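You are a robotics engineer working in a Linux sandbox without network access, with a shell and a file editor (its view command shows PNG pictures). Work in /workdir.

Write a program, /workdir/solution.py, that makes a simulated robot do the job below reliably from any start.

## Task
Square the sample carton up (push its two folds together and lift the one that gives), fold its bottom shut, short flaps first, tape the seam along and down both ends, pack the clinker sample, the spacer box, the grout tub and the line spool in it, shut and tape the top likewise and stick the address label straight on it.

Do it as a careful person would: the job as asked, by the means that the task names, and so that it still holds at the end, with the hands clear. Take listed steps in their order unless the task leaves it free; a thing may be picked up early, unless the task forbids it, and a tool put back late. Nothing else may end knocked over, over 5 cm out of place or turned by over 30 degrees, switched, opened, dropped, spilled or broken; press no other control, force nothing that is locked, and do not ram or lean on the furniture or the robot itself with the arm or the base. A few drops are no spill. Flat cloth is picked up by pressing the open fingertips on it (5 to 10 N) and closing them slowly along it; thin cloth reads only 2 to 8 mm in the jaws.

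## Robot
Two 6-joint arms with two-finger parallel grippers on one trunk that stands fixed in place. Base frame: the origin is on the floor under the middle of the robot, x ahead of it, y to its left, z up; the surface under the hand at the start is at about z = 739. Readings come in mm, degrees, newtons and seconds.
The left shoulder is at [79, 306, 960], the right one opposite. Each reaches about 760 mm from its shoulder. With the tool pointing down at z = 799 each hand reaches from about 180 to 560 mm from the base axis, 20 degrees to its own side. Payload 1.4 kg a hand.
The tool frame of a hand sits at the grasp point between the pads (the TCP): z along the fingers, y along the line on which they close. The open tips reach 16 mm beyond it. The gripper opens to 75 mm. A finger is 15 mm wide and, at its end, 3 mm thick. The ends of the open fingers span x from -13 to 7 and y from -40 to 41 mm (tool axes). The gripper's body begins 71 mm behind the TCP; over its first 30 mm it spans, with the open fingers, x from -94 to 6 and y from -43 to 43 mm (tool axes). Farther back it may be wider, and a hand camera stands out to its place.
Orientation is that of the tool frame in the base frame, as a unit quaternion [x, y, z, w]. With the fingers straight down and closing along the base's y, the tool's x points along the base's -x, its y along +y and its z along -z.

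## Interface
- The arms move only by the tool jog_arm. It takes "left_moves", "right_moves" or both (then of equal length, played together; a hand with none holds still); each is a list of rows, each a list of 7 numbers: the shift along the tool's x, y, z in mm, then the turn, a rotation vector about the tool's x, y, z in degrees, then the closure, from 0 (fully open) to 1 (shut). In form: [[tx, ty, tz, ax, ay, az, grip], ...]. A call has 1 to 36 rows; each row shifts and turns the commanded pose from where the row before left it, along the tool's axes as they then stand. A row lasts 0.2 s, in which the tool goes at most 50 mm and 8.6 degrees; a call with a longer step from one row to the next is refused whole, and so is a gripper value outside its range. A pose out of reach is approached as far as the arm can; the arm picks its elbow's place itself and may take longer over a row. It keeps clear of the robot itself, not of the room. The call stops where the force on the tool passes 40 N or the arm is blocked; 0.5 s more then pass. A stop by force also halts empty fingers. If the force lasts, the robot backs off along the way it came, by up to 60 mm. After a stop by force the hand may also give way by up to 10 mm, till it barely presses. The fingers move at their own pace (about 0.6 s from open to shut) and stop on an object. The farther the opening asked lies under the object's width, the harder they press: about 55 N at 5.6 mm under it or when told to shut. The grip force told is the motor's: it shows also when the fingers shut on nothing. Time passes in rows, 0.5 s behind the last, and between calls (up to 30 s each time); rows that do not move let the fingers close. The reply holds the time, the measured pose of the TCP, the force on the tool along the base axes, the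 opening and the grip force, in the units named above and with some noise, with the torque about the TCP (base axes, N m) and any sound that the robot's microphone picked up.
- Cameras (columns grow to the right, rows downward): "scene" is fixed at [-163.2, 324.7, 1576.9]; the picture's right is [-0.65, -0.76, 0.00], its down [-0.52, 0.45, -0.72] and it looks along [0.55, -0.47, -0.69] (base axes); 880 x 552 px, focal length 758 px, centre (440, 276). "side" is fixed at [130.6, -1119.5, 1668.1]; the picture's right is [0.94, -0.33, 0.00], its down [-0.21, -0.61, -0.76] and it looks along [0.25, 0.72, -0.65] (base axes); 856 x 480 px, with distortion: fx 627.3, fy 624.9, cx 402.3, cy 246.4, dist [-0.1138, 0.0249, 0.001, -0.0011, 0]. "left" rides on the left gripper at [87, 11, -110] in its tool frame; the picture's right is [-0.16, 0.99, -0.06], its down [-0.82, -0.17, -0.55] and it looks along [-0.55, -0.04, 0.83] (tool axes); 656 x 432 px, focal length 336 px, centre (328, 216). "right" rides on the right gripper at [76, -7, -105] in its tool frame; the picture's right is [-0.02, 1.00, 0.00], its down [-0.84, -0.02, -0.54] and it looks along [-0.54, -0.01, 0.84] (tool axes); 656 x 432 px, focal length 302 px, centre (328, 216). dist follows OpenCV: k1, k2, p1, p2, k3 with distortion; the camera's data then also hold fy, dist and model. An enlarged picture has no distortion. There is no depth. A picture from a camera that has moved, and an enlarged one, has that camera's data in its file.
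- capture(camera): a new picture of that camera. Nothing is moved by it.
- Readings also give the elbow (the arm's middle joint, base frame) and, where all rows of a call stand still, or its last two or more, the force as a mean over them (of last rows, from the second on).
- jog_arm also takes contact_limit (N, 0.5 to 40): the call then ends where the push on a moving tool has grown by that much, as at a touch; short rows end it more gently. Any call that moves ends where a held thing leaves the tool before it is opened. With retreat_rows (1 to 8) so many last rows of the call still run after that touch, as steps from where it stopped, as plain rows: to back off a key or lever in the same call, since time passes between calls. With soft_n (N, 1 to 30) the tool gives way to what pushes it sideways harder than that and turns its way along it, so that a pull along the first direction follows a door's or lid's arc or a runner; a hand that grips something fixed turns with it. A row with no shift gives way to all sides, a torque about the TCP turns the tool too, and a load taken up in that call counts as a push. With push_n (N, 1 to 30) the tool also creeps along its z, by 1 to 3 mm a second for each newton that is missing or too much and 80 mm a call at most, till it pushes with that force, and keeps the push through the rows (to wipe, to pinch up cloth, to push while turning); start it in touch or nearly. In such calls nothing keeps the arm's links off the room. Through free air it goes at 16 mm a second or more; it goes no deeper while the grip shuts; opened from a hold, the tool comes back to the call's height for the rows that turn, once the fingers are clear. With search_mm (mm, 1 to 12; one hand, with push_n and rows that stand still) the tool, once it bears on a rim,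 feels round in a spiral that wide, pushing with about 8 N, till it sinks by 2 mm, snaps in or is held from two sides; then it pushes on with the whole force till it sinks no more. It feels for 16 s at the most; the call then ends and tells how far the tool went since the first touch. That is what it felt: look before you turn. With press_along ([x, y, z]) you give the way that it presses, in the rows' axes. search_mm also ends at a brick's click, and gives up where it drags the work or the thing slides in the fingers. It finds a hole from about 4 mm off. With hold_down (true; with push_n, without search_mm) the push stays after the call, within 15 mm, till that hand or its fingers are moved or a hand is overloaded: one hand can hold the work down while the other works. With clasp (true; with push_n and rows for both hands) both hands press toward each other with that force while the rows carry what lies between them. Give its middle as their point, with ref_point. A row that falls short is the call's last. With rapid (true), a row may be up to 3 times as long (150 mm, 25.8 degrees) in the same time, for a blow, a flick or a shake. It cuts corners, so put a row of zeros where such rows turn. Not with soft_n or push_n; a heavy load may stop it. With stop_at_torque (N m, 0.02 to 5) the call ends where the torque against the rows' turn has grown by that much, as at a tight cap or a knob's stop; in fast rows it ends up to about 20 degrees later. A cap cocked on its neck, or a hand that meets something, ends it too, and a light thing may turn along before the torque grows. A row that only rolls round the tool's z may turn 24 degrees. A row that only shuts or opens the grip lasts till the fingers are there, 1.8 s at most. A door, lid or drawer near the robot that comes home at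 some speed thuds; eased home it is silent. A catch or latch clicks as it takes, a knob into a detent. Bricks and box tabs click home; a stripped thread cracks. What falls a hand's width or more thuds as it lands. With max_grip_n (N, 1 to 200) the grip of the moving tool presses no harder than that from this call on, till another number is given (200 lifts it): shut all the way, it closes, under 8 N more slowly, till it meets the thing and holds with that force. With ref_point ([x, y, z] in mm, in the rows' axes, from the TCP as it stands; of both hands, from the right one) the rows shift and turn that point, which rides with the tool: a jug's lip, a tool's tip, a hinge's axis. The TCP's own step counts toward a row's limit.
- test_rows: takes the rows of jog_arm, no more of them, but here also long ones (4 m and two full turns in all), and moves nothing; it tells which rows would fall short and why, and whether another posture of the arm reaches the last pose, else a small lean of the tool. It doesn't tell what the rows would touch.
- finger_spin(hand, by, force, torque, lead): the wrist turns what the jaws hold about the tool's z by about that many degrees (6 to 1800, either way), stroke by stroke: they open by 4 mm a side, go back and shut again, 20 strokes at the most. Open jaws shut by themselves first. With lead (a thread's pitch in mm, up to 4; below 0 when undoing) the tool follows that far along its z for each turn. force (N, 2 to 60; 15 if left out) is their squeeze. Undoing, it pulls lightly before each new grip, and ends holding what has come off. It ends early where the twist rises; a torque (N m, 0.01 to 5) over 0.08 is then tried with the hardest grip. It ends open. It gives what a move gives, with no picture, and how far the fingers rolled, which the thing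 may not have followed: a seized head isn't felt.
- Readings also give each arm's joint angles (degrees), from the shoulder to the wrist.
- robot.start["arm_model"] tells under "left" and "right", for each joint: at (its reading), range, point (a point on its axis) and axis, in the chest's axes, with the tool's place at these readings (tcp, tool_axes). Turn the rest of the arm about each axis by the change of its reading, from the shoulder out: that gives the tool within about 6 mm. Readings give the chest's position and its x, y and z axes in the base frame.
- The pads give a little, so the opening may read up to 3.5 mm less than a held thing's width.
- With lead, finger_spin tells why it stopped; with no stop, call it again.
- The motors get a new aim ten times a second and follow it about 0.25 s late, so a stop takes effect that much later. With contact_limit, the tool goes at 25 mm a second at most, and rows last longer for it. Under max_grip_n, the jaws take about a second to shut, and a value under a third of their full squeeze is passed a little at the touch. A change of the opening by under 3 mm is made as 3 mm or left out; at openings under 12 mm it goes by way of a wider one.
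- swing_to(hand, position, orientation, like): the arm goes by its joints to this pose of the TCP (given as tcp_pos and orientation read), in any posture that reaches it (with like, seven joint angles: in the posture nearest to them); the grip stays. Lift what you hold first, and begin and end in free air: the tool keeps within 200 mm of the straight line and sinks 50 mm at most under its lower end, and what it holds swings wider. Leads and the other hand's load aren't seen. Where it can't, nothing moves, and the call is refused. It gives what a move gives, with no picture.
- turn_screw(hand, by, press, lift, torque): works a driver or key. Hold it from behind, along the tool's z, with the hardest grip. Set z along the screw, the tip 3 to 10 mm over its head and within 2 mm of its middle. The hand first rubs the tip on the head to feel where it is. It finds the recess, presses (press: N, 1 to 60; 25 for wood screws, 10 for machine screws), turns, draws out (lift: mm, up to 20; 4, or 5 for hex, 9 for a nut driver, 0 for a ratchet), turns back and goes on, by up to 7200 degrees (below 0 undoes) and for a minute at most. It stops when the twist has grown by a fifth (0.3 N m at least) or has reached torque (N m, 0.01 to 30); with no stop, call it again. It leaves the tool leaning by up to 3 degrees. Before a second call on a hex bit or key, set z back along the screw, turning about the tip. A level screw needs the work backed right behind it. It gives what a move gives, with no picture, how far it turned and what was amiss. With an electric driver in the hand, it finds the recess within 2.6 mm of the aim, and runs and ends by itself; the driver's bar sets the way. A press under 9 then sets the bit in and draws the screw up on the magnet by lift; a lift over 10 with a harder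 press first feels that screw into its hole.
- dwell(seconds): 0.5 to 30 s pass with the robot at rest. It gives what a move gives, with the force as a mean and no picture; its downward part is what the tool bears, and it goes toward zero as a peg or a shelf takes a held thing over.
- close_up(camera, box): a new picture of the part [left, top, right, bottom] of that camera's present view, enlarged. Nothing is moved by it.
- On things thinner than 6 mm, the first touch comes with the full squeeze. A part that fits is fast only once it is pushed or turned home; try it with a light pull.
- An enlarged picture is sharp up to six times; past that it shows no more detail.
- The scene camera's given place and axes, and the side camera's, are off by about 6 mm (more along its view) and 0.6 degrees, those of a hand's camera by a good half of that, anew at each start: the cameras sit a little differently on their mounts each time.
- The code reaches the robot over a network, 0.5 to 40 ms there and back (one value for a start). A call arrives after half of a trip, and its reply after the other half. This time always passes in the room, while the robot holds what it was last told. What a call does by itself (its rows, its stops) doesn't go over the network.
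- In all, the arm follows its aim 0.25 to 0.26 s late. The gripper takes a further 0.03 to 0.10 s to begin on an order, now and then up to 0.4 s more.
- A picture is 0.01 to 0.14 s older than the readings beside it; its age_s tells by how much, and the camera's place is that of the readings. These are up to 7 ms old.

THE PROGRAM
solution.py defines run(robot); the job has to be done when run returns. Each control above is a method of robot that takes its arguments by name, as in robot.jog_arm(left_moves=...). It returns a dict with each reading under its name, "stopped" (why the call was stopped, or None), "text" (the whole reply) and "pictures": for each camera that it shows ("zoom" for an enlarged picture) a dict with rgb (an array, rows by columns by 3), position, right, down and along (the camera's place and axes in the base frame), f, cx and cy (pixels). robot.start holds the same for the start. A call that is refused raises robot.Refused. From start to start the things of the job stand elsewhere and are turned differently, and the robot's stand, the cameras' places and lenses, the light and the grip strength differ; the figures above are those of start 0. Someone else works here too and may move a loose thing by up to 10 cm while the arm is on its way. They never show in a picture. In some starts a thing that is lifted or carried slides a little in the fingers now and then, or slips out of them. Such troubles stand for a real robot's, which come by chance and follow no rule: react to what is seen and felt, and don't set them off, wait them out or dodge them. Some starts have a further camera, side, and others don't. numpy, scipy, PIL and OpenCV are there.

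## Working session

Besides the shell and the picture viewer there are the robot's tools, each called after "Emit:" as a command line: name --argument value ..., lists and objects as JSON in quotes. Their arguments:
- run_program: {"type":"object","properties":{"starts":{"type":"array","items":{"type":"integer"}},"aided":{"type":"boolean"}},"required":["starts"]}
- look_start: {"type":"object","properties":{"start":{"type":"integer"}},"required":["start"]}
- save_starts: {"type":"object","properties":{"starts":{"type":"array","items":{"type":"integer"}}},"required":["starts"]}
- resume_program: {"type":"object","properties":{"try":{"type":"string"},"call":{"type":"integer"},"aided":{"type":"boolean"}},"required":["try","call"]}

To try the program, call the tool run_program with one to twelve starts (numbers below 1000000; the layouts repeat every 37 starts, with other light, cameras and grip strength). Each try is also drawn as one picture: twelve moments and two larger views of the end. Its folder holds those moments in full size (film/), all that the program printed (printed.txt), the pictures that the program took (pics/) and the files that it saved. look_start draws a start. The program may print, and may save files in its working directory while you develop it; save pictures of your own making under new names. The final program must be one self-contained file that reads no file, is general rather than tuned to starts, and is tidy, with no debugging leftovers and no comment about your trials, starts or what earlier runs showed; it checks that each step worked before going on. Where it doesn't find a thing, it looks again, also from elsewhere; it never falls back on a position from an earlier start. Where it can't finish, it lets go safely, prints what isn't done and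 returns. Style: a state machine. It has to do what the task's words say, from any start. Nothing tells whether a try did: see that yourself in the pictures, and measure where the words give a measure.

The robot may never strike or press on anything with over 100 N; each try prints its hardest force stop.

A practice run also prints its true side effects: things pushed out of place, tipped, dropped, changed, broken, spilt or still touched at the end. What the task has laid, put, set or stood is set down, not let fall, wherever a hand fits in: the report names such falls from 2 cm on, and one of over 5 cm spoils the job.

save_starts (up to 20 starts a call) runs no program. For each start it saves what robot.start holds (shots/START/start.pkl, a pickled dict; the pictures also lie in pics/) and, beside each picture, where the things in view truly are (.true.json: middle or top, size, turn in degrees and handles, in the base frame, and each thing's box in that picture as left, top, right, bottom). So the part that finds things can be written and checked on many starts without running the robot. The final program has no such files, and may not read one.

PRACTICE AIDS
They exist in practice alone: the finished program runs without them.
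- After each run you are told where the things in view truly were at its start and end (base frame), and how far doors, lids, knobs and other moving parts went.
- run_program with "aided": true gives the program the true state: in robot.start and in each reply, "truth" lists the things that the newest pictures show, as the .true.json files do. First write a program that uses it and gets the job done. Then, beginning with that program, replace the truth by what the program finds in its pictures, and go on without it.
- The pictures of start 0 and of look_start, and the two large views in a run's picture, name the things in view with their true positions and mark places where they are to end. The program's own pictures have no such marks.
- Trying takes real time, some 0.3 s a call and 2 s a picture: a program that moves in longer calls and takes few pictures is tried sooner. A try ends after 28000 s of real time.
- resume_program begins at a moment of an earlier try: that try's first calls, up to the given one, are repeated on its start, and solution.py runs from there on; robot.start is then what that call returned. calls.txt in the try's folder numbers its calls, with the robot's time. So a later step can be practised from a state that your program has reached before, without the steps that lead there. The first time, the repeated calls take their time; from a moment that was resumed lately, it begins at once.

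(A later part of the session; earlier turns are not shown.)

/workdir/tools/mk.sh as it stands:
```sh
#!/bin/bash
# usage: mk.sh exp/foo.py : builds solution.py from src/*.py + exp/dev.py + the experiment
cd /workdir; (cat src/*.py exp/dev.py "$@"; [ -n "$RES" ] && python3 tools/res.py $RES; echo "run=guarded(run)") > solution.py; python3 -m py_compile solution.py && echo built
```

```bash
cd /workdir && sed -n 95,135p src/e_calib.py; cat exp/common.py | sed -n 1,91p
```

```text
def calibrate(rig, views, postures):
    """Find the joints' offsets, the true seats of arms and cameras and the bench's top from the views' shared marks."""
    pairs, rays = matches(views)
    own = [[k for k, view in enumerate(views) if view.camera == camera] for camera in (*SIDES, *rig.fixed)]
    told = np.array([view.told for view in views])
    read = [np.array([postures[k][n] for k in own[n]]) for n in range(2)]
    bent = [joints + [hand.model.droop(q) for q in joints] for hand, joints in zip(rig.hands, read)]
    seats = [np.linalg.inv(hand.model.forward(joints)) @ told[part] for hand, joints, part in zip(rig.hands, read, own)]

    def unpack(x):
        rows = iter(x.reshape(-1, 6))
        arms = [(slip(next(rows), hand.model.foot), next(rows), slip(next(rows), hand.camera[:3, 3])) for hand in rig.hands]
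        return arms, [slip(next(rows), view.told[:3, 3]) for view in rig.fixed.values()], [slip(row) for row in rows]

    def frames_of(x):
        arms, fixed, play = unpack(x)
        out = told.copy()
        for n, (foot, offset, mount) in enumerate(arms):
            out[own[n]] = foot @ rig.hands[n].model.forward(bent[n] + offset) @ mount @ seats[n]
        for part, error in zip(own[2:], fixed):
            out[part] = error @ told[part]
        return out @ play

    errors = [(3, 0.5), (2, 2), (3, 0.35)] * 2 + [(8, 0.6)] * len(rig.fixed)
    errors += [(0.5, 0.1) if view.camera in SIDES else (0.05, 0.01) for view in views]
    best = adjust(frames_of, np.repeat(errors, 3), pairs, rays)
    frames = frames_of(best)
    miss, points = crossings(frames[pairs], rays)
    if np.median(np.abs(miss)) > 0.15:
        raise Trouble("the pictures do not agree with each other")
    level = levelling(points[np.abs(miss) < 0.1])
    arms, fixed, _ = unpack(best)
    for hand, (foot, offset, mount) in zip(rig.hands, arms):
        hand.chain.base, hand.chain.at, hand.mount = level @ foot, hand.model.at - offset, mount
        hand.aim = as_aim(hand.tool)
    for view, error in zip(rig.fixed.values(), fixed):
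        view.frame = level @ error @ view.told
    for view, frame, posture in zip(views, frames, postures):
        view.place(level @ frame, [hand.chain.balls(joints, hand.shape()) for hand, joints in zip(rig.hands, posture)])

np.set_printoptions(precision=1, suppress=True, linewidth=200)
from PIL import Image
import pickle, builtins
_log=[None]
def print(*a):
    if __name__=='solution' and not _log[0] and OFFLINE: return builtins.print(*a)
    if _log[0] is None: _log[0]=open('log.txt','w')
    builtins.print(*a,file=_log[0],flush=True)
import os
OFFLINE=os.path.exists('tools/mk.sh')
def I(v): return '('+' '.join(str(int(round(x))) for x in v)+')'
def show(rig, tag='', sides=SIDES, q=False):
    o=[f'#{rig.robot._n+CALL0-1}', tag]
    for s in sides:
        h=rig.hands[{'l':'left','r':'right'}[s[0]]]
        o+=[s[0].upper()+I(h.read[:3,3])+' e'+I(h.read[:3,3]-h.aim[:3,3])+' a'+I(turn_of(h.read[:3,:3]@h.aim[:3,:3].T))+' F'+I(h.force)+f' w{h.width:.0f}'+(' q'+I(h.joints) if q else '')]
    print(*o)
    known=('left_','right_','chest','clock','stopped','text','truth','pictures','left joints allow','right joints allow')
    for k,v in rig.reply.items():
        if not k.startswith(known) and k!='arm_model' and 'left_tcp_pos' in rig.reply: print('   >>',k,v)
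def truth(rig):
    return {t['name']:t for t in rig.reply.get('truth',[])}
def oracle(T):
    """box frame (z to bottom flaps, y to left wall, x to back wall), wall angle, flap angles"""
    P={k[14:]:v for k,v in T.items() if k.startswith('sample carton ')}
    th=[P[k]['now'] if k!='back wall' else 180-P[k]['now'] for k in P if k.endswith('wall')]
    th=th[0] if th else LAST.get('th',90); LAST['th']=th
    d=vec(sin(th),-cos(th),0); n=vec(cos(th),sin(th),0)
    W={'front':(-82*X,X,Y),'back':(82*X,-X,Y),'left':(110*Y+2*n,-n,d),'right':(-110*Y-2*n,n,d)}
    W['front']=(-80*d-2*X,X,Y); W['back']=(80*d+2*X,-X,Y)
    m,w=[],[]
    if 'sample carton' in T: m+=[W['front'][0]]; w+=[T['sample carton']['centre']]
    for k,v in P.items():
        k=k.split()
        if k[0]=='inside': continue
        c,inw,_=W[k[0]]
        if k[1]=='wall': m+=[c,c+60*Z]; w+=[v['centre'],np.array(v['centre'])+60*np.array(v['axis'])]
        else:
            e=Z if k[1]=='bottom' else -Z; pv=c+e*(46.5 if k[0] in SIDES else 50.5); f=v['now']
            m+=[pv,pv+40*(e*cos(f)+inw*sin(f)),pv+60*np.cross(e,inw)]; w+=[v['pivot'],v['centre'],np.array(v['pivot'])+60*np.array(v['axis'])]
    if len(m)<3: return None,th,{}
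    m,w=np.array(m),np.array(w,float); A=Rotation.align_vectors(w-w.mean(0),m-m.mean(0))[0].as_matrix()
    return pose(w.mean(0)-A@m.mean(0),A),th,{k[:-5]:v['now'] for k,v in P.items() if k.endswith('flap')}
LAST={}
def cstate(rig,tag=''):
    B,th,F=oracle(truth(rig)); g=lambda n: str(int(round(F[n]))) if n in F else '?'
    if B is None: return print('   C unseen')
    print('   C',tag,I(B[:3,3]),'yaw',round(heading(B[:3,1])-90),'tilt',round(atan2(B[2,0],B[2,2])),round(atan2(B[2,1],1)),'W',round(th),'bot',*[g(w+' bottom') for w in ('left','right','front','back')],'top',*[g(w+' top') for w in ('left','right','front','back')])
    return B
def snap(rig,cam,name=None,box=None):
    r=rig.robot.close_up(camera=cam,box=box) if box else rig.robot.capture(camera=cam)
    rig.take(r)
    p=r['pictures']['zoom' if box else cam]
    if name: Image.fromarray(p['rgb']).save(name+'.png')
    return p

def tipat(p,R,tip=vec(0,0,16)): return pose(np.array(p)-R@tip,R)

_take=Rig.take
def _logtake(self,reply):
    _take(self,reply)
    if 'left_tcp_pos' in reply and self.left.aim is not None and not reply['stopped'] and not OFFLINE:
        with open('joints.txt','a') as f:
            for i,h in enumerate(self.hands.values()): builtins.print(self.robot._n+CALL0-1,i,*np.round(np.r_[h.chain.solve(h.aim)[0],h.joints,h.force,h.torque],2),file=f)
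    return reply
Rig.take=_logtake
def zoom(rig,cam,P,name,half=120):
    c=CAMS.get(cam) or CAMS.setdefault(cam,snap(rig,cam)); d=np.array(P)-c['position']; z=d@c['along']
    u=c['cx']+c['f']*(d@c['right'])/z; w=c['cy']+c['f']*(d@c['down'])/z; r=c['f']*half/z; H,W=c['rgb'].shape[:2]
    return snap(rig,cam,name,[int(max(0,u-r*1.6)),int(max(0,w-r)),int(min(W,u+r*1.6)),int(min(H,w+r))])
CAMS={}
def guarded(f):
    def run(robot):
        robot.start.setdefault('arm_model',MODEL)
        try: f(robot)
        except Exception as e:
            if OFFLINE: raise
            import traceback; print(''.join(traceback.format_exc().splitlines(True)[-9:]))
    return run
MODEL={'left': {'at': [-16.59, 6.79, 0.0, 104.53, 69.06, 90.82, -16.64], 'range': [[-148.0, 173.0], [-88.0, 118.0], [0.0, 0.0], [2.0, 175.0], [-88.0, 88.0], [2.0, 178.0], [-118.0, 118.0]], 'point': [[60.0, 300.0, -40.9], [79.2, 305.7, 0.0], [79.2, 305.7, 0.0], [109.1, 314.6, 262.1], [348.7, 386.0, 228.9], [386.1, 397.2, 154.7], [347.9, 386.3, 119.7]], 'axis': [[0.0, 0.0, -1.0], [-0.2856, 0.9584, 0.0], [0.0, 0.0, 0.0], [-0.2856, 0.9584, 0.0], [-0.2856, 0.9584, 0.0], [0.9583, 0.2856, -0.0068], [0.0106, -0.0119, 0.9999]], 'slides': [False, False, False, False, False, False, False], 'tcp': [302.5, 387.9, -10.9], 'tool_axes': [[-0.9999, 0.0007, 0.0106], [0.0009, 0.9999, 0.0119], [-0.0106, 0.0119, -0.9999]]}, 'right': {'at': [7.01, 1.57, 0.0, 108.83, 69.57, 89.65, 7.08], 'range': [[-148.0, 173.0], [-88.0, 118.0], [0.0, 0.0], [2.0, 175.0], [-88.0, 88.0], [2.0, 178.0], [-118.0, 118.0]], 'point': [[60.0, -300.0, -40.9], [79.8, -297.5, 0.0], [79.8, -297.5, 0.0], [87.0, -296.7, 263.9], [335.7, -266.1, 234.8], [374.9, -261.3, 160.8], [335.7, -265.9, 125.5]], 'axis': [[0.0, 0.0, 1.0], [-0.122, 0.9925, 0.0], [0.0, 0.0, 0.0],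 [-0.122, 0.9925, 0.0], [-0.122, 0.9925, 0.0], [-0.9925, -0.122, -0.0007], [-0.0001, 0.0061, -1.0]], 'slides': [False, False, False, False, False, False, False], 'tcp': [291.7, -265.0, -5.5], 'tool_axes': [[-1.0, 0.0012, 0.0001], [0.0012, 1.0, 0.0061], [-0.0001, 0.0061, -1.0]]}}
def jpath(H,T,n=8,frm=None):
    a=H.chain.solve(H.aim if frm is None else frm)[0]; b=H.chain.solve(T)[0]
    return [H.chain.forward(a+(b-a)*(i+1)/n) for i in range(n-1)]+[T]
RESUME=None; CALL0=0
_init=Rig.__init__
def _rinit(self,robot):
    _init(self,robot)
    if RESUME:
        for h,q in zip(self.hands.values(),RESUME): h.aim=h.chain.forward(np.array(q))
Rig.__init__=_rinit
```

```bash
cd /workdir && for f in sq e4 e5 e10 e12 e15 e16 e17 fl; do echo "## $f"; cat exp/$f.py; done
```

```text
## sq
tip=vec(-3,0,16)
def wall(rig):
    T=truth(rig)
    for n in ('left','right'):
        if f'sample carton {n} wall' in T: return T[f'sample carton {n} wall']['now']
    return 180-T.get('sample carton back wall',{}).get('now',178)
def lying(rig):
    B,th,F=oracle(truth(rig)); yaw=heading(-B[:3,1]); return apply(B,-80*vec(sin(th),-cos(th),0)-4*X),yaw,vec(cos(yaw),sin(yaw),0)
WEDGE=vec(-17,0,12)
def square(rig,top):
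    robot=rig.robot; R=rig.right; L=rig.left
    C,yaw,er=lying(rig)
    def lp(a,z,f=0,fz=0,t=30): p=C+er*a+z*Z; return L.chain.pressing(tipat(p,pointing(yaw,t,-90),tip),p,f*er+fz*Z)
    def rp(a,z,f=0,fz=0,t=20): p=C+er*a+z*Z; return R.chain.pressing(tipat(p,pointing(yaw+160,t,0),WEDGE),p,-f*er+fz*Z)
    def at(H): d=apply(H.read,tip if H is L else WEDGE)-C; return d@er,d[2]
    def rep(t): print(rig.robot._n-1,t,'L',np.array(at(L)),I([L.force@er,L.force[2]]),'R',np.array(at(R)),I([R.force@er,R.force[2]]),'W',wall(rig),truth(rig).get('sample carton',{}).get('tilt'),I([(lying(rig)[0]-C)@er]))
    rig.go(left=lp(-118,100),right=rp(285,100),lg=1,rg=1)
    rig.go(left=lp(-118,20),right=rp(285,30))
    rig.go(left=lp(-118,-3),right=rp(285,6),hold=2,step=8); rep('down')
    zl=at(L)[1]; zr=at(R)[1]; al=at(L)[0]
    rig.go(left=lp(al,zl,0,-2),right=rp(al+378,zr+1),hold=2,step=5); ar=al+380; rep('in')
    for f in (10,17,24,30):
        rig.go(left=lp(al,zl,f,-3-f*.2),right=rp(ar,zr+max(0,f-10)*.9,f),step=8); rep('push')
    if wall(rig)<4 and not OFFLINE: snap(rig,'scene','a0'); raise Trouble('flat')
    S=((24,35,4),(16,50,8),(8,65,15))
    rig.go(left=[lp(al,zl,f,-3-f*.2) for f,z,d in S],right=[rp(ar-d,zr+z,f) for f,z,d in S],step=8); rep('ease')
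    arc=lambda a,fz=0,t=15: rp(al+224+160*cos(a),8+160*sin(a),0,fz,t)
    A=(45,60,75,90)
    rig.go(left=[lp(al,zl,0,-2,t=max(30,a-50)) for a in A],right=[arc(a,-a/15) for a in A],step=12); rep('a90')
    rig.go(left=[lp(al-40,zl+30,t=40),lp(al-90,zl+120,t=40)]); rep('leftaway')
    rig.go(right=[arc(100,-8),arc(112,-8,10)],step=10); rep('112')
    rig.go(right=rp(al+224+160*cos(112),8+160*sin(top)+4,0,-2,0),step=10); rep('over'); snap(rig,'scene','a0')
    rig.go(right=[rp(al+224+160*(cos(112)-cos(top)+cos(a)),12+160*sin(a),0,0,0) for a in range(top,85,-10)],step=10); rep('back')
    rig.go(right=shifted(R.aim,20*Z+20*er)); rep('free')
## e4
def run(robot):
    rig=Rig(robot); R=rig.right; L=rig.left
    tip=vec(-3,0,16)
    for h,tilt in ((0,0),(3,30),(6,30)):
        c=truth(rig)['sample carton inside']; yaw=c['yaw']; er=vec(cos(yaw),sin(yaw),0); C=np.array(c['top'])-83.5*Z+44.5*np.cross(Z,er)
        def lp(a,z,f=0,fz=0): p=C+er*a+z*Z; return L.chain.pressing(tipat(p,pointing(yaw,30,-90),tip),p,f*er+fz*Z)
        def rp(a,z,f=0,fz=0): p=C+er*a+z*Z; return R.chain.pressing(tipat(p,pointing(yaw,-tilt,-90),tip),p,-f*er+fz*Z)
        def at(H): d=apply(H.read,tip)-C; return d@er,d[2]
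        def rep(t): print(t,'L',np.array(at(L))-[0,zl],I([L.force@er,L.force[2]]),'R',np.array(at(R))-[0,zr],I([R.force@er,R.force[2]]),'W',wall(),truth(rig).get('sample carton',{}).get('tilt'))
        def wall():
            T=truth(rig); return T['sample carton left wall']['now'] if 'sample carton left wall' in T else 180-T.get('sample carton back wall',{}).get('now',178)
        rig.go(left=lp(-130,100),right=rp(295,100),lg=1,rg=1)
        rig.go(left=lp(-130,20),right=rp(295,20))
        rig.go(left=lp(-130,0,0,-2),right=rp(295,2,0,-2),hold=2,step=8)
        zl=at(L)[1]; zr=at(R)[1]; print('h',h,zl,zr)
        hz=zr+h+(2 if h else 0)
        rig.go(left=lp(-120,zl,0,-2),right=rp(290,hz),hold=2,step=5)
        for k in range(8):
            rig.go(left=lp(-115+4*k,zl-3,0,-2),right=rp(280-4*k,hz),hold=2,step=3); 
            if R.force@er>2: break
        rep('touch')
        al,ar,h2=at(L)[0],*at(R)
        for f in (5,10,16,22,28,34):
            rig.go(left=lp(al,zl,f,-3-f*.2),right=rp(ar,h2+max(0,f-10)*.7,f,0),hold=2,step=6); rep(f'f{f}')
            if f in (10,): snap(rig,'left',f'l{h}',[230,110,430,240]); snap(rig,'right',f'r{h}',[230,110,430,240])
            if wall()>4 or R.force@er<f*.3: break
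        if wall()>4: break
        rig.go(left=lp(al,zl),right=rp(ar,h2),hold=2,step=6)
    snap(rig,'scene','c')
## e5
def run(robot):
    rig=Rig(robot); square(rig,148); cstate(rig)
    C,yaw,er=lying(rig); et=np.cross(Z,er); R=rig.right; L=rig.left
    p=C+er*114+168*Z; T=tipat(p,pointing(yaw+160,15,0),vec(-28,0,2))
    rig.go(right=[shifted(T,25*er),T,R.chain.pressing(T,p,-15*Z)],step=10); cstate(rig)
    H=C-110*er-46.5*et+90*Z
    def fp(a,r=55): return tipat(H+r*(-et*cos(a)+er*sin(a))+6*(-er*cos(a)-et*sin(a)),pointing(yaw+max(40,min(a,75)),max(45,min(a*.5,65)),0),tip)
    rig.go(left=shifted(fp(-30),-er*60))
    for top in (45,90,120,150):
        rig.go(left=[fp(a) for a in range(-30,top+1,15)],step=15,hold=2); show(rig,f'f{top}','l'); cstate(rig)
        if top>100: snap(rig,'scene',f'b{top}')
        rig.go(left=[fp(a) for a in range(top,-31,-15)],step=15); cstate(rig)
    rig.take(robot.dwell(seconds=20)); cstate(rig)
    snap(rig,'left','c')
## e10
def run(robot):
    rig=Rig(robot); R=rig.right; L=rig.left
    snap(rig,'side'); B,th,_=oracle(truth(rig))
    if OFFLINE: B,th=box((458,-101,806),-11,90),58
    y0=heading(B[:3,1])-90; P=apply(B,80*vec(sin(th),-cos(th),0)+vec(2,0,95))
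    T=pose(P,pointing(y0,66,-90))
    rig.go(left=jpath(L,pose((400,150,980),pointing(-40,40))),right=via(R,T@pose((0,0,-60))),rg=.1); show(rig,'pre','r',True)
    rig.go(right=T,step=10,hold=2); cstate(rig); snap(rig,'right','a')
    rig.go(rg=1); show(rig,'shut','r'); snap(rig,'side'); cstate(rig)
    c=vec(410,-140,735+131); E=apply(box(c,-10,0),(82,0,95)); path=[]
    for t in np.linspace(0,1,9)[1:]:
        a=90*t; p=P+(E-P)*t; p[2]=735+8+164*cos(a)+226*sin(a); path.append(pose(p,pointing(y0+(-10-y0)*t,max(16,90-a-5) if a>19 else 66,-90)))
    rig.go(right=path[:4],step=15,hold=2); cstate(rig); show(rig,'half','r')
    rig.go(right=path[4:],step=15,hold=2); cstate(rig); show(rig,'up','r')
    rig.go(right=shifted(path[-1],-12*Z),hold=3); cstate(rig); show(rig,'down','r'); zoom(rig,'side',c,'b',220)
    rig.go(rg=.6,hold=4); cstate(rig); rig.go(rg=1); show(rig,'held','r'); B=cstate(rig)
## e12
def run(robot):
    rig=Rig(robot); R=rig.right; L=rig.left
    snap(rig,'side'); B,th,_=oracle(truth(rig))
    if OFFLINE: B,th=box((462,-109,803),-18,90),52
    y0=heading(B[:3,1])-90; B=box(B[:3,3],y0,90); C=apply(B,-80*vec(sin(th),-cos(th),0)); C[2]=735; F=box(C,y0,90)
    lp=lambda a,z: tipat(apply(F,(z,a,0)),pointing(y0-65,52,-90),tip)
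    roof=lambda a,dy=0: pose(apply(F,(6+160*sin(a),-160*cos(a)+dy,95)),pointing(y0,70,-90))
    rig.go(left=via(L,lp(135,15),850)); rig.go(left=lp(114,2),step=8,hold=1)
    rig.go(right=[roof(a) for a in (60,75,90,105,118)],step=15,hold=2); cstate(rig); show(rig,'118')
    rig.go(left=[lp(160,30),lp(260,90)])
    rig.go(right=[roof(a,160*cos(a)+75) for a in (130,145,158)],step=12,hold=2); cstate(rig); show(rig,'158','r'); zoom(rig,'scene',C,'a',220)
    rig.go(right=[shifted(roof(a,160*cos(a)+75*(a-90)/68),(158-a)*.2*Z) for a in (145,130,110,90)],step=15,hold=2); snap(rig,'side'); cstate(rig); show(rig,'90','r')
    P=R.aim[:3,3].copy(); c=vec(420,-140,735+131); E=apply(box(c,-10,0),(82,0,95)); path=[]
    for t in np.linspace(0,1,9)[1:]:
        a=90*t; p=P+(E-P)*t; p[2]=735+14+164*cos(a)+226*sin(a); path.append(pose(p,pointing(y0+(-10-y0)*t,min(70,max(16,90-a-5)),-90)))
    rig.go(right=path,step=15,hold=2); cstate(rig); show(rig,'up','r')
    rig.go(right=shifted(R.aim,25*X),rg=0,step=8,hold=3)
    rig.go(right=raised(R,R.aim,1040),step=12); snap(rig,'side'); B=cstate(rig); show(rig,'free','r')
    if OFFLINE: B=box((460,-140,866),-13,0)
    def sp(H,a,F=0*X,r=68):
        k=1 if H is L else -1; W=B@pose((0,110*k,46.5)); p=apply(W,(0,k*(-r*sin(a)+6*cos(a)),r*cos(a)+6*sin(a)))
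        return H.chain.pressing(tipat(p,W[:3,:3]@pointing(-90*k+(20 if k>0 else -20),55,0),vec(-13+min(20,max(0,a)/3),0,16)),p,F)
    rig.go(left=via(L,sp(L,-25),1040),right=via(R,sp(R,-25),1040),lg=1,rg=1); show(rig,'pre'); cstate(rig)
    def to(A):
        for a in A:
            rig.go(left=sp(L,a,-L.force),right=sp(R,a,-R.force),step=8,hold=3); _,th,F=oracle(truth(rig)); g=lambda n:F.get(n+' bottom',np.nan)
            print(a,'W',round(th),'flaps',np.array([g(n) for n in ('left','right','front','back')]),I(L.force@B[:3,:3]),I(R.force@B[:3,:3]))
            if abs(th-90)>25 and not OFFLINE: raise Trouble('shear')
    to((0,15,30,45,60,75,90,90)); zoom(rig,'side',B[:3,3]+60*Z,'b',130); show(rig); to((75,60,45,30,60,90,105,120,120)); zoom(rig,'side',B[:3,3]+60*Z,'c',130); to((105,90,75,60,45))
    rig.go(left=shifted(L.aim,60*Z+60*Y),right=shifted(R.aim,60*Z-60*Y)); cstate(rig)
    rig.take(robot.dwell(seconds=20)); cstate(rig); show(rig,'end'); zoom(rig,'side',B[:3,3]+60*Z,'d',130)
## e15
def flapframe(B,k,a): return B@pose((0,112*k,46.5),rot(a*k*X))
def run(robot):
    rig=Rig(robot); R=rig.right; L=rig.left
    snap(rig,'side'); B=cstate(rig)
    if OFFLINE: B=box((450,-125,866),-12,0)
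    def rep(t):
        B2,th,F=oracle(truth(rig)); g=lambda n:F.get(n+' bottom',np.nan)
        print(rig.robot._n+CALL0-1,t,'W',round(th),'flaps',np.array([g(n) for n in ('left','right','front','back')]),I(R.force@B[:3,:3]),'w',R.width,I((B2[:3,3]-B[:3,3])@B[:3,:3]),I(turn_of(B[:3,:3].T@B2[:3,:3])))
    rig.go(left=via(L,pose((330,300,950),pointing(0,20,0)),960))
    for k,P,x in ((-1,20,-3),(1,20,-3)):
        def tp(a,t,r=52,w=0,f=0):
            p=apply(flapframe(B,k,a),(x,2*k*(w>0),r)); A=B[:3,:3]@rot(t*k*X)@pointing(0,P,0)
            return R.chain.pressing(tipat(p,A,vec(-3,k*w/2,16)),p,-f*Z)
        rig.go(right=[tp(0,0,105)],rg=0); rig.go(right=tp(0,0),step=15,hold=2); rep('at'); snap(rig,'right',f'at{k}'); snap(rig,'side')
        rig.go(rg=1,hold=2); rep('pinch')
        if k<0: B=box((440,-180,866),28,0); rig.go(right=tp(0,0),step=10,turn=4,hold=2); rep('moved')
        rig.go(right=[tp(a,a,f=3) for a in (10,25,40,55)],step=8,turn=5,hold=2); rep('55'); zoom(rig,'side',B[:3,3]+60*Z,f'a{k}',160)
        rig.go(right=tp(60,50,w=60,f=4),rg=.2,step=12,hold=2); rep('open')
        rig.go(right=[tp(70,30,w=60,f=5),tp(85,0,w=60,f=6)],step=8,hold=2); rep('85')
        for a in (100,115,130): rig.go(right=tp(a,0,w=60,f=6),step=8,hold=4); rep(a)
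        zoom(rig,'side',B[:3,3]+60*Z,f'b{k}',160)
        rig.go(right=[tp(90,0,w=60),tp(30,0,115,w=60)],step=15); rep('free')
        if not OFFLINE: B=cstate(rig)
## e16
def run(robot):
    rig=Rig(robot); R=rig.right; L=rig.left
    snap(rig,'side'); B=cstate(rig)
    if OFFLINE: B=box((434,-174,866),27,0)
    rep=lambda t: frep(rig,B,t)
    rig.go(right=jpath(R,iron(R,B,115,y=-50)),rg=1)
    for k in (1,-1):
        def tp(a,y=76,r=53,f=0,P=72):
            F=longframe(B,k,a); p=apply(F,(0,y,r)); return L.chain.pressing(tipat(p,F[:3,:3]@pointing(-90,P,0),CT),p,-f*Z)
        rig.go(left=via(L,tp(0,135),1000),lg=0); rig.go(left=tp(0),step=15,hold=2)
        rig.go(lg=1,hold=2); rep('pinch')
        if k>0: rig.go(right=[iron(R,B,25),iron(R,B,-5,5)],step=12,hold=2)
        rig.go(left=[tp(a,f=4) for a in (0,10,20,32)],step=8,turn=5,hold=2)
        if k>0: rig.go(right=[iron(R,B,20),iron(R,B,60,y=-50),iron(R,B,110,y=-90)],step=20)
        rig.go(left=[tp(a,f=5) for a in (45,60,76)],step=8,turn=5,hold=12); rep(76)
        rig.go(left=[tp(a) for a in (60,46)],step=12,hold=1); rig.go(lg=.75); rig.go(left=tp(46,140),step=15); rep('free')
    zoom(rig,'side',B[:3,3]+60*Z,'a',160)
    rig.go(left=[fork(L,B,130,75,P=80),fork(L,B,35,75,P=80)],lg=0); snap(rig,'left','a1'); snap(rig,'side')
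    for z,f,P in ((40,3,80),(25,10,78),(10,15,72),(0,21,60)): rig.go(left=fork(L,B,35,z,f,P),step=8,hold=2); rep(z)
    if not OFFLINE and oracle(truth(rig))[2].get('front bottom',90)<75: raise Trouble('open')
    rig.go(lg=.3,hold=3); rep('narrow'); zoom(rig,'side',B[:3,3]+60*Z,'b',160); snap(rig,'left','c')
    rig.go(right=via(R,pose((400,-520,950),pointing(-30,30,0)),1000),rg=.2)
    G=pose(vec(460,-566,764)+rot(43*Z)@vec(235,-34,0),rot(43*Z)); T=G@GRIP
    rig.go(right=[shifted(T,100*Z)],rg=0.2); rig.go(right=T,step=15,hold=2)
    rig.go(rg=1,hold=3); rig.go(right=shifted(T,100*Z),step=12,hold=3)
    H=gp(R,apply(B,(0,-200,40)),27,-20)
    rig.go(right=jpath(R,H),step=20,turn=5,hold=3); show(rig,'hang','r',True); snap(rig,'right','hang'); gstate(rig); snap(rig,'left','d'); snap(rig,'side','s1'); rep('end')
## e17
def run(robot):
    rig=Rig(robot); R=rig.right; L=rig.left
    snap(rig,'side'); B=cstate(rig)
    if OFFLINE: B=box((434,-174,866),27,0)
    rep=lambda t: frep(rig,B,t)
    for k in (1,-1):
        def tp(a,y=76,r=53,f=0,P=72):
            F=longframe(B,k,a); p=apply(F,(0,y,r)); return L.chain.pressing(tipat(p,F[:3,:3]@pointing(-90,P,0),CT),p,-f*Z)
        if k<0:
            rig.go(left=via(L,tp(0,135),1000),lg=0); rig.go(left=tp(0),step=15,hold=2)
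            rig.go(lg=1,hold=2); rep('pinch')
            rig.go(left=[tp(a,f=4) for a in (0,15,30,45,60,76)],step=8,turn=5,hold=2); rep(76)
            rig.go(right=rfork(R,B,22,32,5),step=8,hold=1); rep('lifted')
            rig.go(right=rfork(R,B,0,32,5),rg=.4,step=12,hold=1); rep('opened')
            rig.go(right=rfork(R,B,0,16,11),step=8,hold=1); rep('both')
        else: rig.go(right=[rfork(R,B,22,45),rfork(R,B,22,16,5)],step=15,hold=1); rep('tip')
        rig.go(left=tp(76),lg=.86,hold=1); rig.go(left=tp(76,140),step=12); rep('free')
        rig.go(right=rfork(R,B,22*(k>0),0,12 if k>0 else 20),step=8,hold=2); rep('flat')
    zoom(rig,'side',B[:3,3]+60*Z,'a',160)
    if not OFFLINE and oracle(truth(rig))[2].get('front bottom',90)<75: raise Trouble('open')
    rig.go(left=[fork(L,B,140,40,P=65),fork(L,B,60,30,P=45)],lg=.35); snap(rig,'left','a1'); snap(rig,'side')
    for f in (3,11,19): rig.go(left=fork(L,B,60,0,f,45),step=10,hold=1)
    rig.go(right=[rfork(R,B,0,0),rfork(R,B,0,30,y=-70)],step=15); rep('left'); zoom(rig,'side',B[:3,3]+60*Z,'b',160); snap(rig,'left','c')
    rig.go(right=via(R,pose((400,-520,950),pointing(-30,30,0)),1000),rg=.2)
    G=pose(vec(460,-566,764)+rot(43*Z)@vec(235,-34,0),rot(43*Z)); T=G@GRIP
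    rig.go(right=[shifted(T,100*Z)],rg=0.2); rig.go(right=T,step=15,hold=2)
    rig.go(rg=1,hold=3); rig.go(right=shifted(T,100*Z),step=12,hold=3)
    H=gp(R,apply(B,(0,-200,40)),27,-20)
    rig.go(right=jpath(R,H),step=20,turn=5,hold=3); show(rig,'hang','r',True); snap(rig,'right'); gstate(rig); snap(rig,'left','d'); snap(rig,'side','s1'); rep('end')
## fl
def flapframe(B,k,a): return B@pose((0,112*k,46.5),rot(a*k*X))
def longframe(B,k,a): return B@pose((82*k,0,50.5),rot(-a*k*Y))
def frep(rig,B,t,end='bottom',S='lr'):
    B2,th,F=oracle(truth(rig)); g=lambda n:F.get(n+' '+end,np.nan)
    if B2 is None: B2=B
    print(rig.robot._n+CALL0-1,t,'W',round(th),'flaps',*[round(g(n),0) for n in ('left','right','front','back')],*[f'{H.side[0]}F{I(H.force@B[:3,:3])} w{H.width:.0f}' for H in rig.hands.values() if H.side[0] in S],'d',I((B2[:3,3]-B[:3,3])@B[:3,:3]),I(turn_of(B[:3,:3].T@B2[:3,:3])))
    known=('left_','right_','chest','clock','stopped','text','truth','pictures','left joints allow','right joints allow')
    for k,v in rig.reply.items():
        if not k.startswith(known) and k!='arm_model' and 'clock' in rig.reply and 'taken' not in str(v) and 'times;' not in str(v): print('   >>',k,v)
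def fork(L,B,y,z,f=0,P=48,x=0):
    p=apply(B,(x,y,54.5+z)); return L.chain.pressing(tipat(p,B[:3,:3]@pointing(-90,P,0),vec(7,0,16)),p,-f*Z)
def iron(R,B,z,f=0,x=-8,y=0):
    p=apply(B,(x,y,50.5+z)); return R.chain.pressing(tipat(p,B[:3,:3]@rot(-max(14,3+max(0,z)*.16-y*.17)*Y)@pointing(90,33,180),vec(-53,0,-22)),p,-f*Z)
def rfork(R,B,x,z,f=0,y=-72,p=-5):
    P=apply(B,(x,y,54.5+z)); return R.chain.pressing(tipat(P,B[:3,:3]@rot(-max(0,z-20)*.3*Y)@pointing(90,p,180),CT),P,-f*Z)
```

```bash
cd /workdir && for f in gun e18 e19 e20 e23 e25 e26 e27 lk; do echo "## $f"; cat exp/$f.py; done
```

```text
## gun
def gunframe(rig):
    g=truth(rig)['red tape gun']; A=rot(g['yaw']*Z)
    return pose(np.array(g['handles'][0])+A@vec(235,-34,0),A)
GRIP=pose((-190,34,-3),np.diag([1.,-1,-1]))
def gstate(rig,tag=''):
    g=truth(rig).get('red tape gun'); R=rig.right
    if g: print('   G',tag,'c',I(apply(inverse(R.read),g['centre'])),'h',I(apply(inverse(R.read),g['handles'][0])),g['yaw'],g['tilt'],g['foot_top_z'],{k:v for k,v in g.items() if k not in('name','centre','handles','yaw','tilt','foot_top_z','size','box')})
def gp(H,p,yaw=0,lean=0,f=vec(0,0,0)):
    A=pointing(yaw,88,-lean)@GRIP[:3,:3].T; T=pose(p,A)@GRIP
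    return H.chain.pressing(T,apply(T,vec(70,-25,0)),4.5*Z,np.array(p,float),f)
def roller(H): return (H.read@inverse(GRIP))[:3,3]
## e18
def run(robot):
    rig=Rig(robot); R=rig.right; L=rig.left; L.grip=.35
    B=box((425,-180.5,866),22,0); snap(rig,'side')
    def g(y,z,lean,fy=0,fz=0): return gp(R,apply(B,(0,y,z)),22,lean,B[:3,:3]@vec(0,fy,fz))
    def rep(t): frep(rig,B,t+I(apply(inverse(B),roller(R))))
    rig.go(right=g(-150,0,-30),hold=2); rep('near')
    rig.go(right=g(-126,0,-30),step=8,hold=2); rep('touch')
    rig.go(right=g(-126,0,-30,6),step=8,hold=5); rep('press')
    for z in (25,52): rig.go(right=g(-126,z,-30,6),step=6,hold=2); rep('up')
    zoom(rig,'scene',B[:3,3],'a',200); snap(rig,'side')
    rig.go(right=[g(-114-12*cos(a),54.5+12*sin(a),-30+a*.4,6*cos(a),-6*sin(a)) for a in (20,45,70,90)],step=6,turn=4,hold=2); rep('edge'); snap(rig,'left','b',[230,150,450,300]); snap(rig,'side')
    for y in (-90,-60): rig.go(right=g(y,66.5,6,0,-6),step=6,hold=2); rep('top')
    zoom(rig,'scene',B[:3,3],'c',200); zoom(rig,'side',B[:3,3]+60*Z,'d',160); snap(rig,'left','e')
## e19
def run(robot):
    rig=Rig(robot); R=rig.right; L=rig.left; L.grip=.35
    B=box((425,-180.5,866),22,0); snap(rig,'side')
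    def g(y,z,lean,fy=0,fz=0,Bx=None):
        Bx=B if Bx is None else Bx
        return gp(R,apply(Bx,(0,y,z)),heading(Bx[:3,0]),lean,Bx[:3,:3]@vec(0,fy,fz))
    def lt(p,f=0,Bx=None,h=-110):
        Bx=B if Bx is None else Bx
        p=apply(Bx,p); return L.chain.pressing(tipat(p,Bx[:3,:3]@pointing(h,45,-90),CT),p,-f*Z)
    def rep(t): frep(rig,B,t+I(apply(inverse(B),roller(R))))
    rig.go(right=g(-20,66.5,0,0,-6),step=6,hold=2)
    rig.go(left=[fork(L,B,60,0,0,45),fork(L,B,120,40,0,45)],step=15); rep('left off')
    rig.go(left=[lt((105,120,100),h=-90),lt((100,95,35),h=-90)],lg=1,hold=1)
    Bs=[about(apply(B,(0,-20,0)),a*Z)@B for a in range(0,22,3)]
    rig.go(left=[lt((88,95,35),Bx=b,h=-90-4*i) for i,b in enumerate(Bs)],right=[g(-20,66.5,0,0,-3,b) for b in Bs],step=6,hold=2)
    snap(rig,'side'); B=cstate(rig) if not OFFLINE else Bs[-1]
    rig.go(left=[lt((100,95,80),h=-120),lt((68,80,75),h=-140)])
    for f in (3,11,19): rig.go(left=lt((68,80,54.5),f,h=-140),step=10,hold=1)
    rep('hold')
    rig.go(right=[g(-20,66.5,0,0,-6),g(60,66.5,40,0,-6)],step=8,turn=4,hold=1); rep('top')
    rig.go(right=[g(106,66.5,60,0,-4)],step=8,turn=4,hold=2); rep('top'); zoom(rig,'side',B[:3,3]+60*Z,'a',260)
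    rig.go(right=[g(114+12*sin(a),54.5+12*cos(a),60,-2*sin(a),-2) for a in (0,30,60,90)],step=5,turn=4,hold=2); rep('edge')
    rig.go(right=[g(126,35,60,-4,-1),g(126,-5,60,-4,-1)],step=6,turn=4,hold=2); rep('down'); zoom(rig,'scene',B[:3,3],'b',200)
    for a in (52,46,40,34):
        rig.go(right=g(126+max(0,47-a)*.5,-5,a,-4,-1),step=8,turn=3,hold=2); rep(f'cut{a}')
    zoom(rig,'scene',B[:3,3],'c',200)
    rig.go(right=g(160,-10,40),step=8,turn=3,hold=2); snap(rig,'side'); rep('away')
    zoom(rig,'scene',B[:3,3],'d',200); zoom(rig,'side',B[:3,3]+60*Z,'e',160); print(list(truth(rig)))
## e20
def run(robot):
    rig=Rig(robot); R=rig.right; L=rig.left
    B=box((401,-186,866),34,0); rep=lambda t:(snap(rig,'side'),frep(rig,B,t,'top'))
    p=apply(B,(68,80,54.5)); T=tipat(p,B[:3,:3]@pointing(-140,45,-90),CT)
    rig.go(left=[T,shifted(T,vec(0,10,20)),pose((400,200,980),pointing(-30,30,0))],step=15)
    G=pose(vec(460,-566,764)+rot(43*Z)@vec(235,-34,0),rot(43*Z)); T=G@GRIP
    rig.go(right=[gp(R,apply(B,(0,160,110)),34,30),gp(R,apply(B,(0,-240,110)),27,-20)])
    rig.go(right=jpath(R,shifted(T,100*Z)),hold=1); rig.go(right=R.chain.pressing(shifted(T,10*Z),apply(T,vec(70,-25,0)),4.5*Z),step=15,hold=1); rig.go(right=T,step=8,hold=2); show(rig,'down','r')
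    rig.go(rg=.2,hold=2); rig.go(right=shifted(T,160*Z)); snap(rig,'right'); print(truth(rig).get('red tape gun'))
    rig.go(left=via(L,pv(L,B,-12,-42,40),1000),lg=1); snap(rig,'left','a')
    rig.go(right=via(R,pv(R,B,-12,-42,40),930),rg=1)
    pvgo(rig,B,[(-12,-42,0)],step=8,hold=1); pvgo(rig,B,[(-12,-42,0,6)],step=6,hold=2); rep('clasp')
    for z in (-20,0,20,40): pvgo(rig,B,[(-12,z,0,6)],step=6,hold=3); rep(z)
    zoom(rig,'scene',B[:3,3],'b',200)
    pvgo(rig,B,[(-12,-36,0,6)],step=6,hold=3); rep('down'); pvgo(rig,B,[(-12,-36,0),(-12,-36,30)],step=8,hold=1); rep('free'); zoom(rig,'scene',B[:3,3],'c',200)
## e23
def vv(H,B,x,z,q,out=0,f=0,inw=27):
    k=1 if H.side=='left' else -1; p=apply(B,(x,k*(114+out),z)); q=max(q,35) if k>0 else q; A=B[:3,:3]@rot(-q*Y)@pointing(-90*k,inw,-90*k)
    s=np.sign(A[:,1]@B[:3,1])*k
    return H.chain.pressing(tipat(p,A,vec(-3,37.5*s,16)),p,-k*f*B[:3,1]+Z*(f>4)*.7)
def vgo(rig,S,**k): return rig.go(left=[vv(rig.left,*s) for s in S],right=[vv(rig.right,*s) for s in S],**k)
def run(robot):
    rig=Rig(robot); R=rig.right; L=rig.left
    B=box((443,-221.5,866),5,0)
    def rep(t):
        snap(rig,'side'); frep(rig,B,str(t)+''.join(I(apply(inverse(B)@h.read,CT)) for h in (L,R)),'top')
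    rig.blocks={'t':Block(pose((600,0,700)),(900,2000,200)),'b':Block(shifted(B,-38*Z),(168,228,185))}
    for H in (L,R): rig.travel(H,vv(H,B,-85,30,65,30),0)
    rep('near')
    vgo(rig,[(B,-66,10,65,15),(B,-66,10,65),(B,-66,10,65,0,6)],step=8,hold=2); rep('clasp'); snap(rig,'left','a'); snap(rig,'right','b')
    E=vec(84,0,-130.5)
    for lo in (0,30,60):
        S=[]
        for a in range(lo+6,lo+31,6):
            p=E+rot(a*Y)@(vec(-66,0,10)-E); S+=[(B,-66+a*.8,p[2],max(65-a,8),0,6)]
        vgo(rig,S,step=10,turn=6); rep(lo+30)
    zoom(rig,'scene',B[:3,3],'c',200)
    vgo(rig,[(B,6,p[2],8),(B,6,p[2],8,20),(B,6,p[2]+50,8,20)],step=8); rep('free')
## e25
def run(robot):
    rig=Rig(robot); R=rig.right; L=rig.left
    B=box((443,-223,818),7,-90)
    rig.blocks={'t':Block(pose((600,0,700)),(900,2000,160)),'b':Block(B@pose(-38*Z),(168,228,185)),'f':Block(pose((555,102,772)),(140,120,75))}
    def rep(t,n=None):
        snap(rig,'right',n); l=truth(rig).get('address label',{}); print(rig.robot._n+CALL0-1,t,I(apply(L.read,CT)),I(L.force),round(L.width,1),[l.get(k) for k in ('centre','yaw','tilt','foot_top_z')])
    look(rig,R,vec(400,-110,960),(500,104,850),None)
    F=pose((537,105,810),rot(-5.5*Z))
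    def t(x,z,P): return tipat(apply(F,(x,0,z)),F[:3,:3]@pointing(0,P,-90),CT)
    P=max(p for p in range(30,90,2) if L.chain.solve(t(-75,0,p))[1]>4); print(P)
    rig.travel(L,t(-75,12,P),.65); rig.go(left=t(-44,0,P),step=8,hold=2); rep('at','a')
    rig.go(lg=1,hold=2); rep('pinch')
    rig.go(left=[t(-42,15,P),t(-35,40,P)],step=6,hold=1); rep('peel','b')
    rig.go(left=[t(-20,70,P),t(-10,100,P)],step=6,hold=1); rep('peel','c')
    rig.go(left=[t(-10,150,P),t(-10,150,85)],step=8,hold=1); rep('up','d'); snap(rig,'left','e')
## e26
def run(robot):
    rig=Rig(robot); R=rig.right; L=rig.left
    B=box((443,-223,818),7,-90)
    rig.blocks={'t':Block(pose((600,0,700)),(900,2000,160)),'b':Block(B@pose(-38*Z),(168,228,185)),'f':Block(pose((555,102,772)),(140,120,75))}
    def rep(t,n=None):
        snap(rig,'scene'); l=truth(rig).get('address label',{}); print(rig.robot._n+CALL0-1,t,I(apply(L.read,CT)),I(L.force),round(L.width,1),[l.get(k) for k in ('centre','yaw','tilt','foot_top_z')],truth(rig).get('sample carton',{}).get('centre'))
        if n: zoom(rig,'scene',(440,-200,910),n,70)
    rig.travel(R,pose((330,-480,900),pointing(-30,0,0)),1)
    F=pose((443,-215,902),rot(-83*Z))
    def t(x,z,P=66,f=0): p=apply(F,(x,0,z)); return L.chain.pressing(tipat(p,F[:3,:3]@pointing(0,P,-90),CT),p,-f*Z)
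    rig.travel(L,t(-44,90)); rep('above','a')
    for z in (50,25,8,0): rig.go(left=t(-44+z*z/220,z),step=6,hold=2); rep(z,f'b{50-z:02d}')
    rig.go(lg=.8,left=t(-44,6),hold=2); rep('open','c')
    rig.go(left=t(-75,6),step=6,hold=2); rep('back','d')
    rig.go(left=t(-100,40),step=10,hold=2); rep('away','e')
## e27
def run(robot):
    rig=Rig(robot); R=rig.right; L=rig.left
    B=box((443,-223,818),7,-90)
    rig.blocks={'t':Block(pose((600,0,700)),(900,2000,160)),'b':Block(B@pose(-38*Z),(168,228,185)),'f':Block(pose((555,102,772)),(140,120,75))}
    def rep(t,n=None):
        snap(rig,'scene'); l=truth(rig).get('address label',{}); print(rig.robot._n+CALL0-1,t,I(apply(L.read,CT)),I(L.force),round(L.width,1),[l.get(k) for k in ('centre','yaw','tilt','foot_top_z')],truth(rig).get('sample carton',{}).get('centre'))
        if n: zoom(rig,'scene',(440,-200,910),n,70)
    F=pose((443,-215,902),rot(-83*Z))
    def t(x,z,P=66,f=0): p=apply(F,(x,0,z)); return L.chain.pressing(tipat(p,F[:3,:3]@pointing(0,P,-90),CT),p,-f*Z)
    def r(x,y,z,f=0): p=apply(F,(x,y,z)); return R.chain.pressing(tipat(p,pointing(60,25,-37+90),CT),p,-f*Z)
    rig.travel(R,r(20,0,25),1); rig.go(right=[r(20,0,0),r(20,0,0,12)],step=8,hold=2); rep('press')
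    rig.go(lg=.8,left=t(-44,0),hold=2); rep('open')
    for x in (-65,-90,-115): rig.go(left=t(x,0),step=6,hold=2); rep(x)
    rig.go(left=t(-150,40),step=10,hold=2); rep('away'); snap(rig,'left','a')
    rig.go(right=[r(50,0,0,8),r(-52,0,0,8),r(-52,0,30),r(40,0,60)],step=12,hold=2); rep('wiped'); snap(rig,'left','b'); snap(rig,'right','c')
## lk
def look(rig,H,eye,at,name,grip=None,box=None):
    c=snap(rig,H.side) if not OFFLINE else None
    C=inverse(H.read)@pose(c['position'],np.column_stack([c['right'],c['down'],c['along']])) if c else pose((80,0,-108),np.array([[0,1,0],[-.84,0,-.54],[-.54,0,.84]]).T)
    C[:3,:3]=Rotation.from_matrix(C[:3,:3]).as_matrix()
    Ts=[pose(eye,axes_zx(np.array(at)-eye,X)@rot(r*Z))@inverse(C) for r in range(0,360,10)]
    def sc(T): q,s=H.chain.solve(T); return min(s,rig.clearance(H,q)/2,25)
    T=max(Ts,key=sc); print('look',round(sc(T))); rig.travel(H,T,grip); return snap(rig,H.side,name,box)
```

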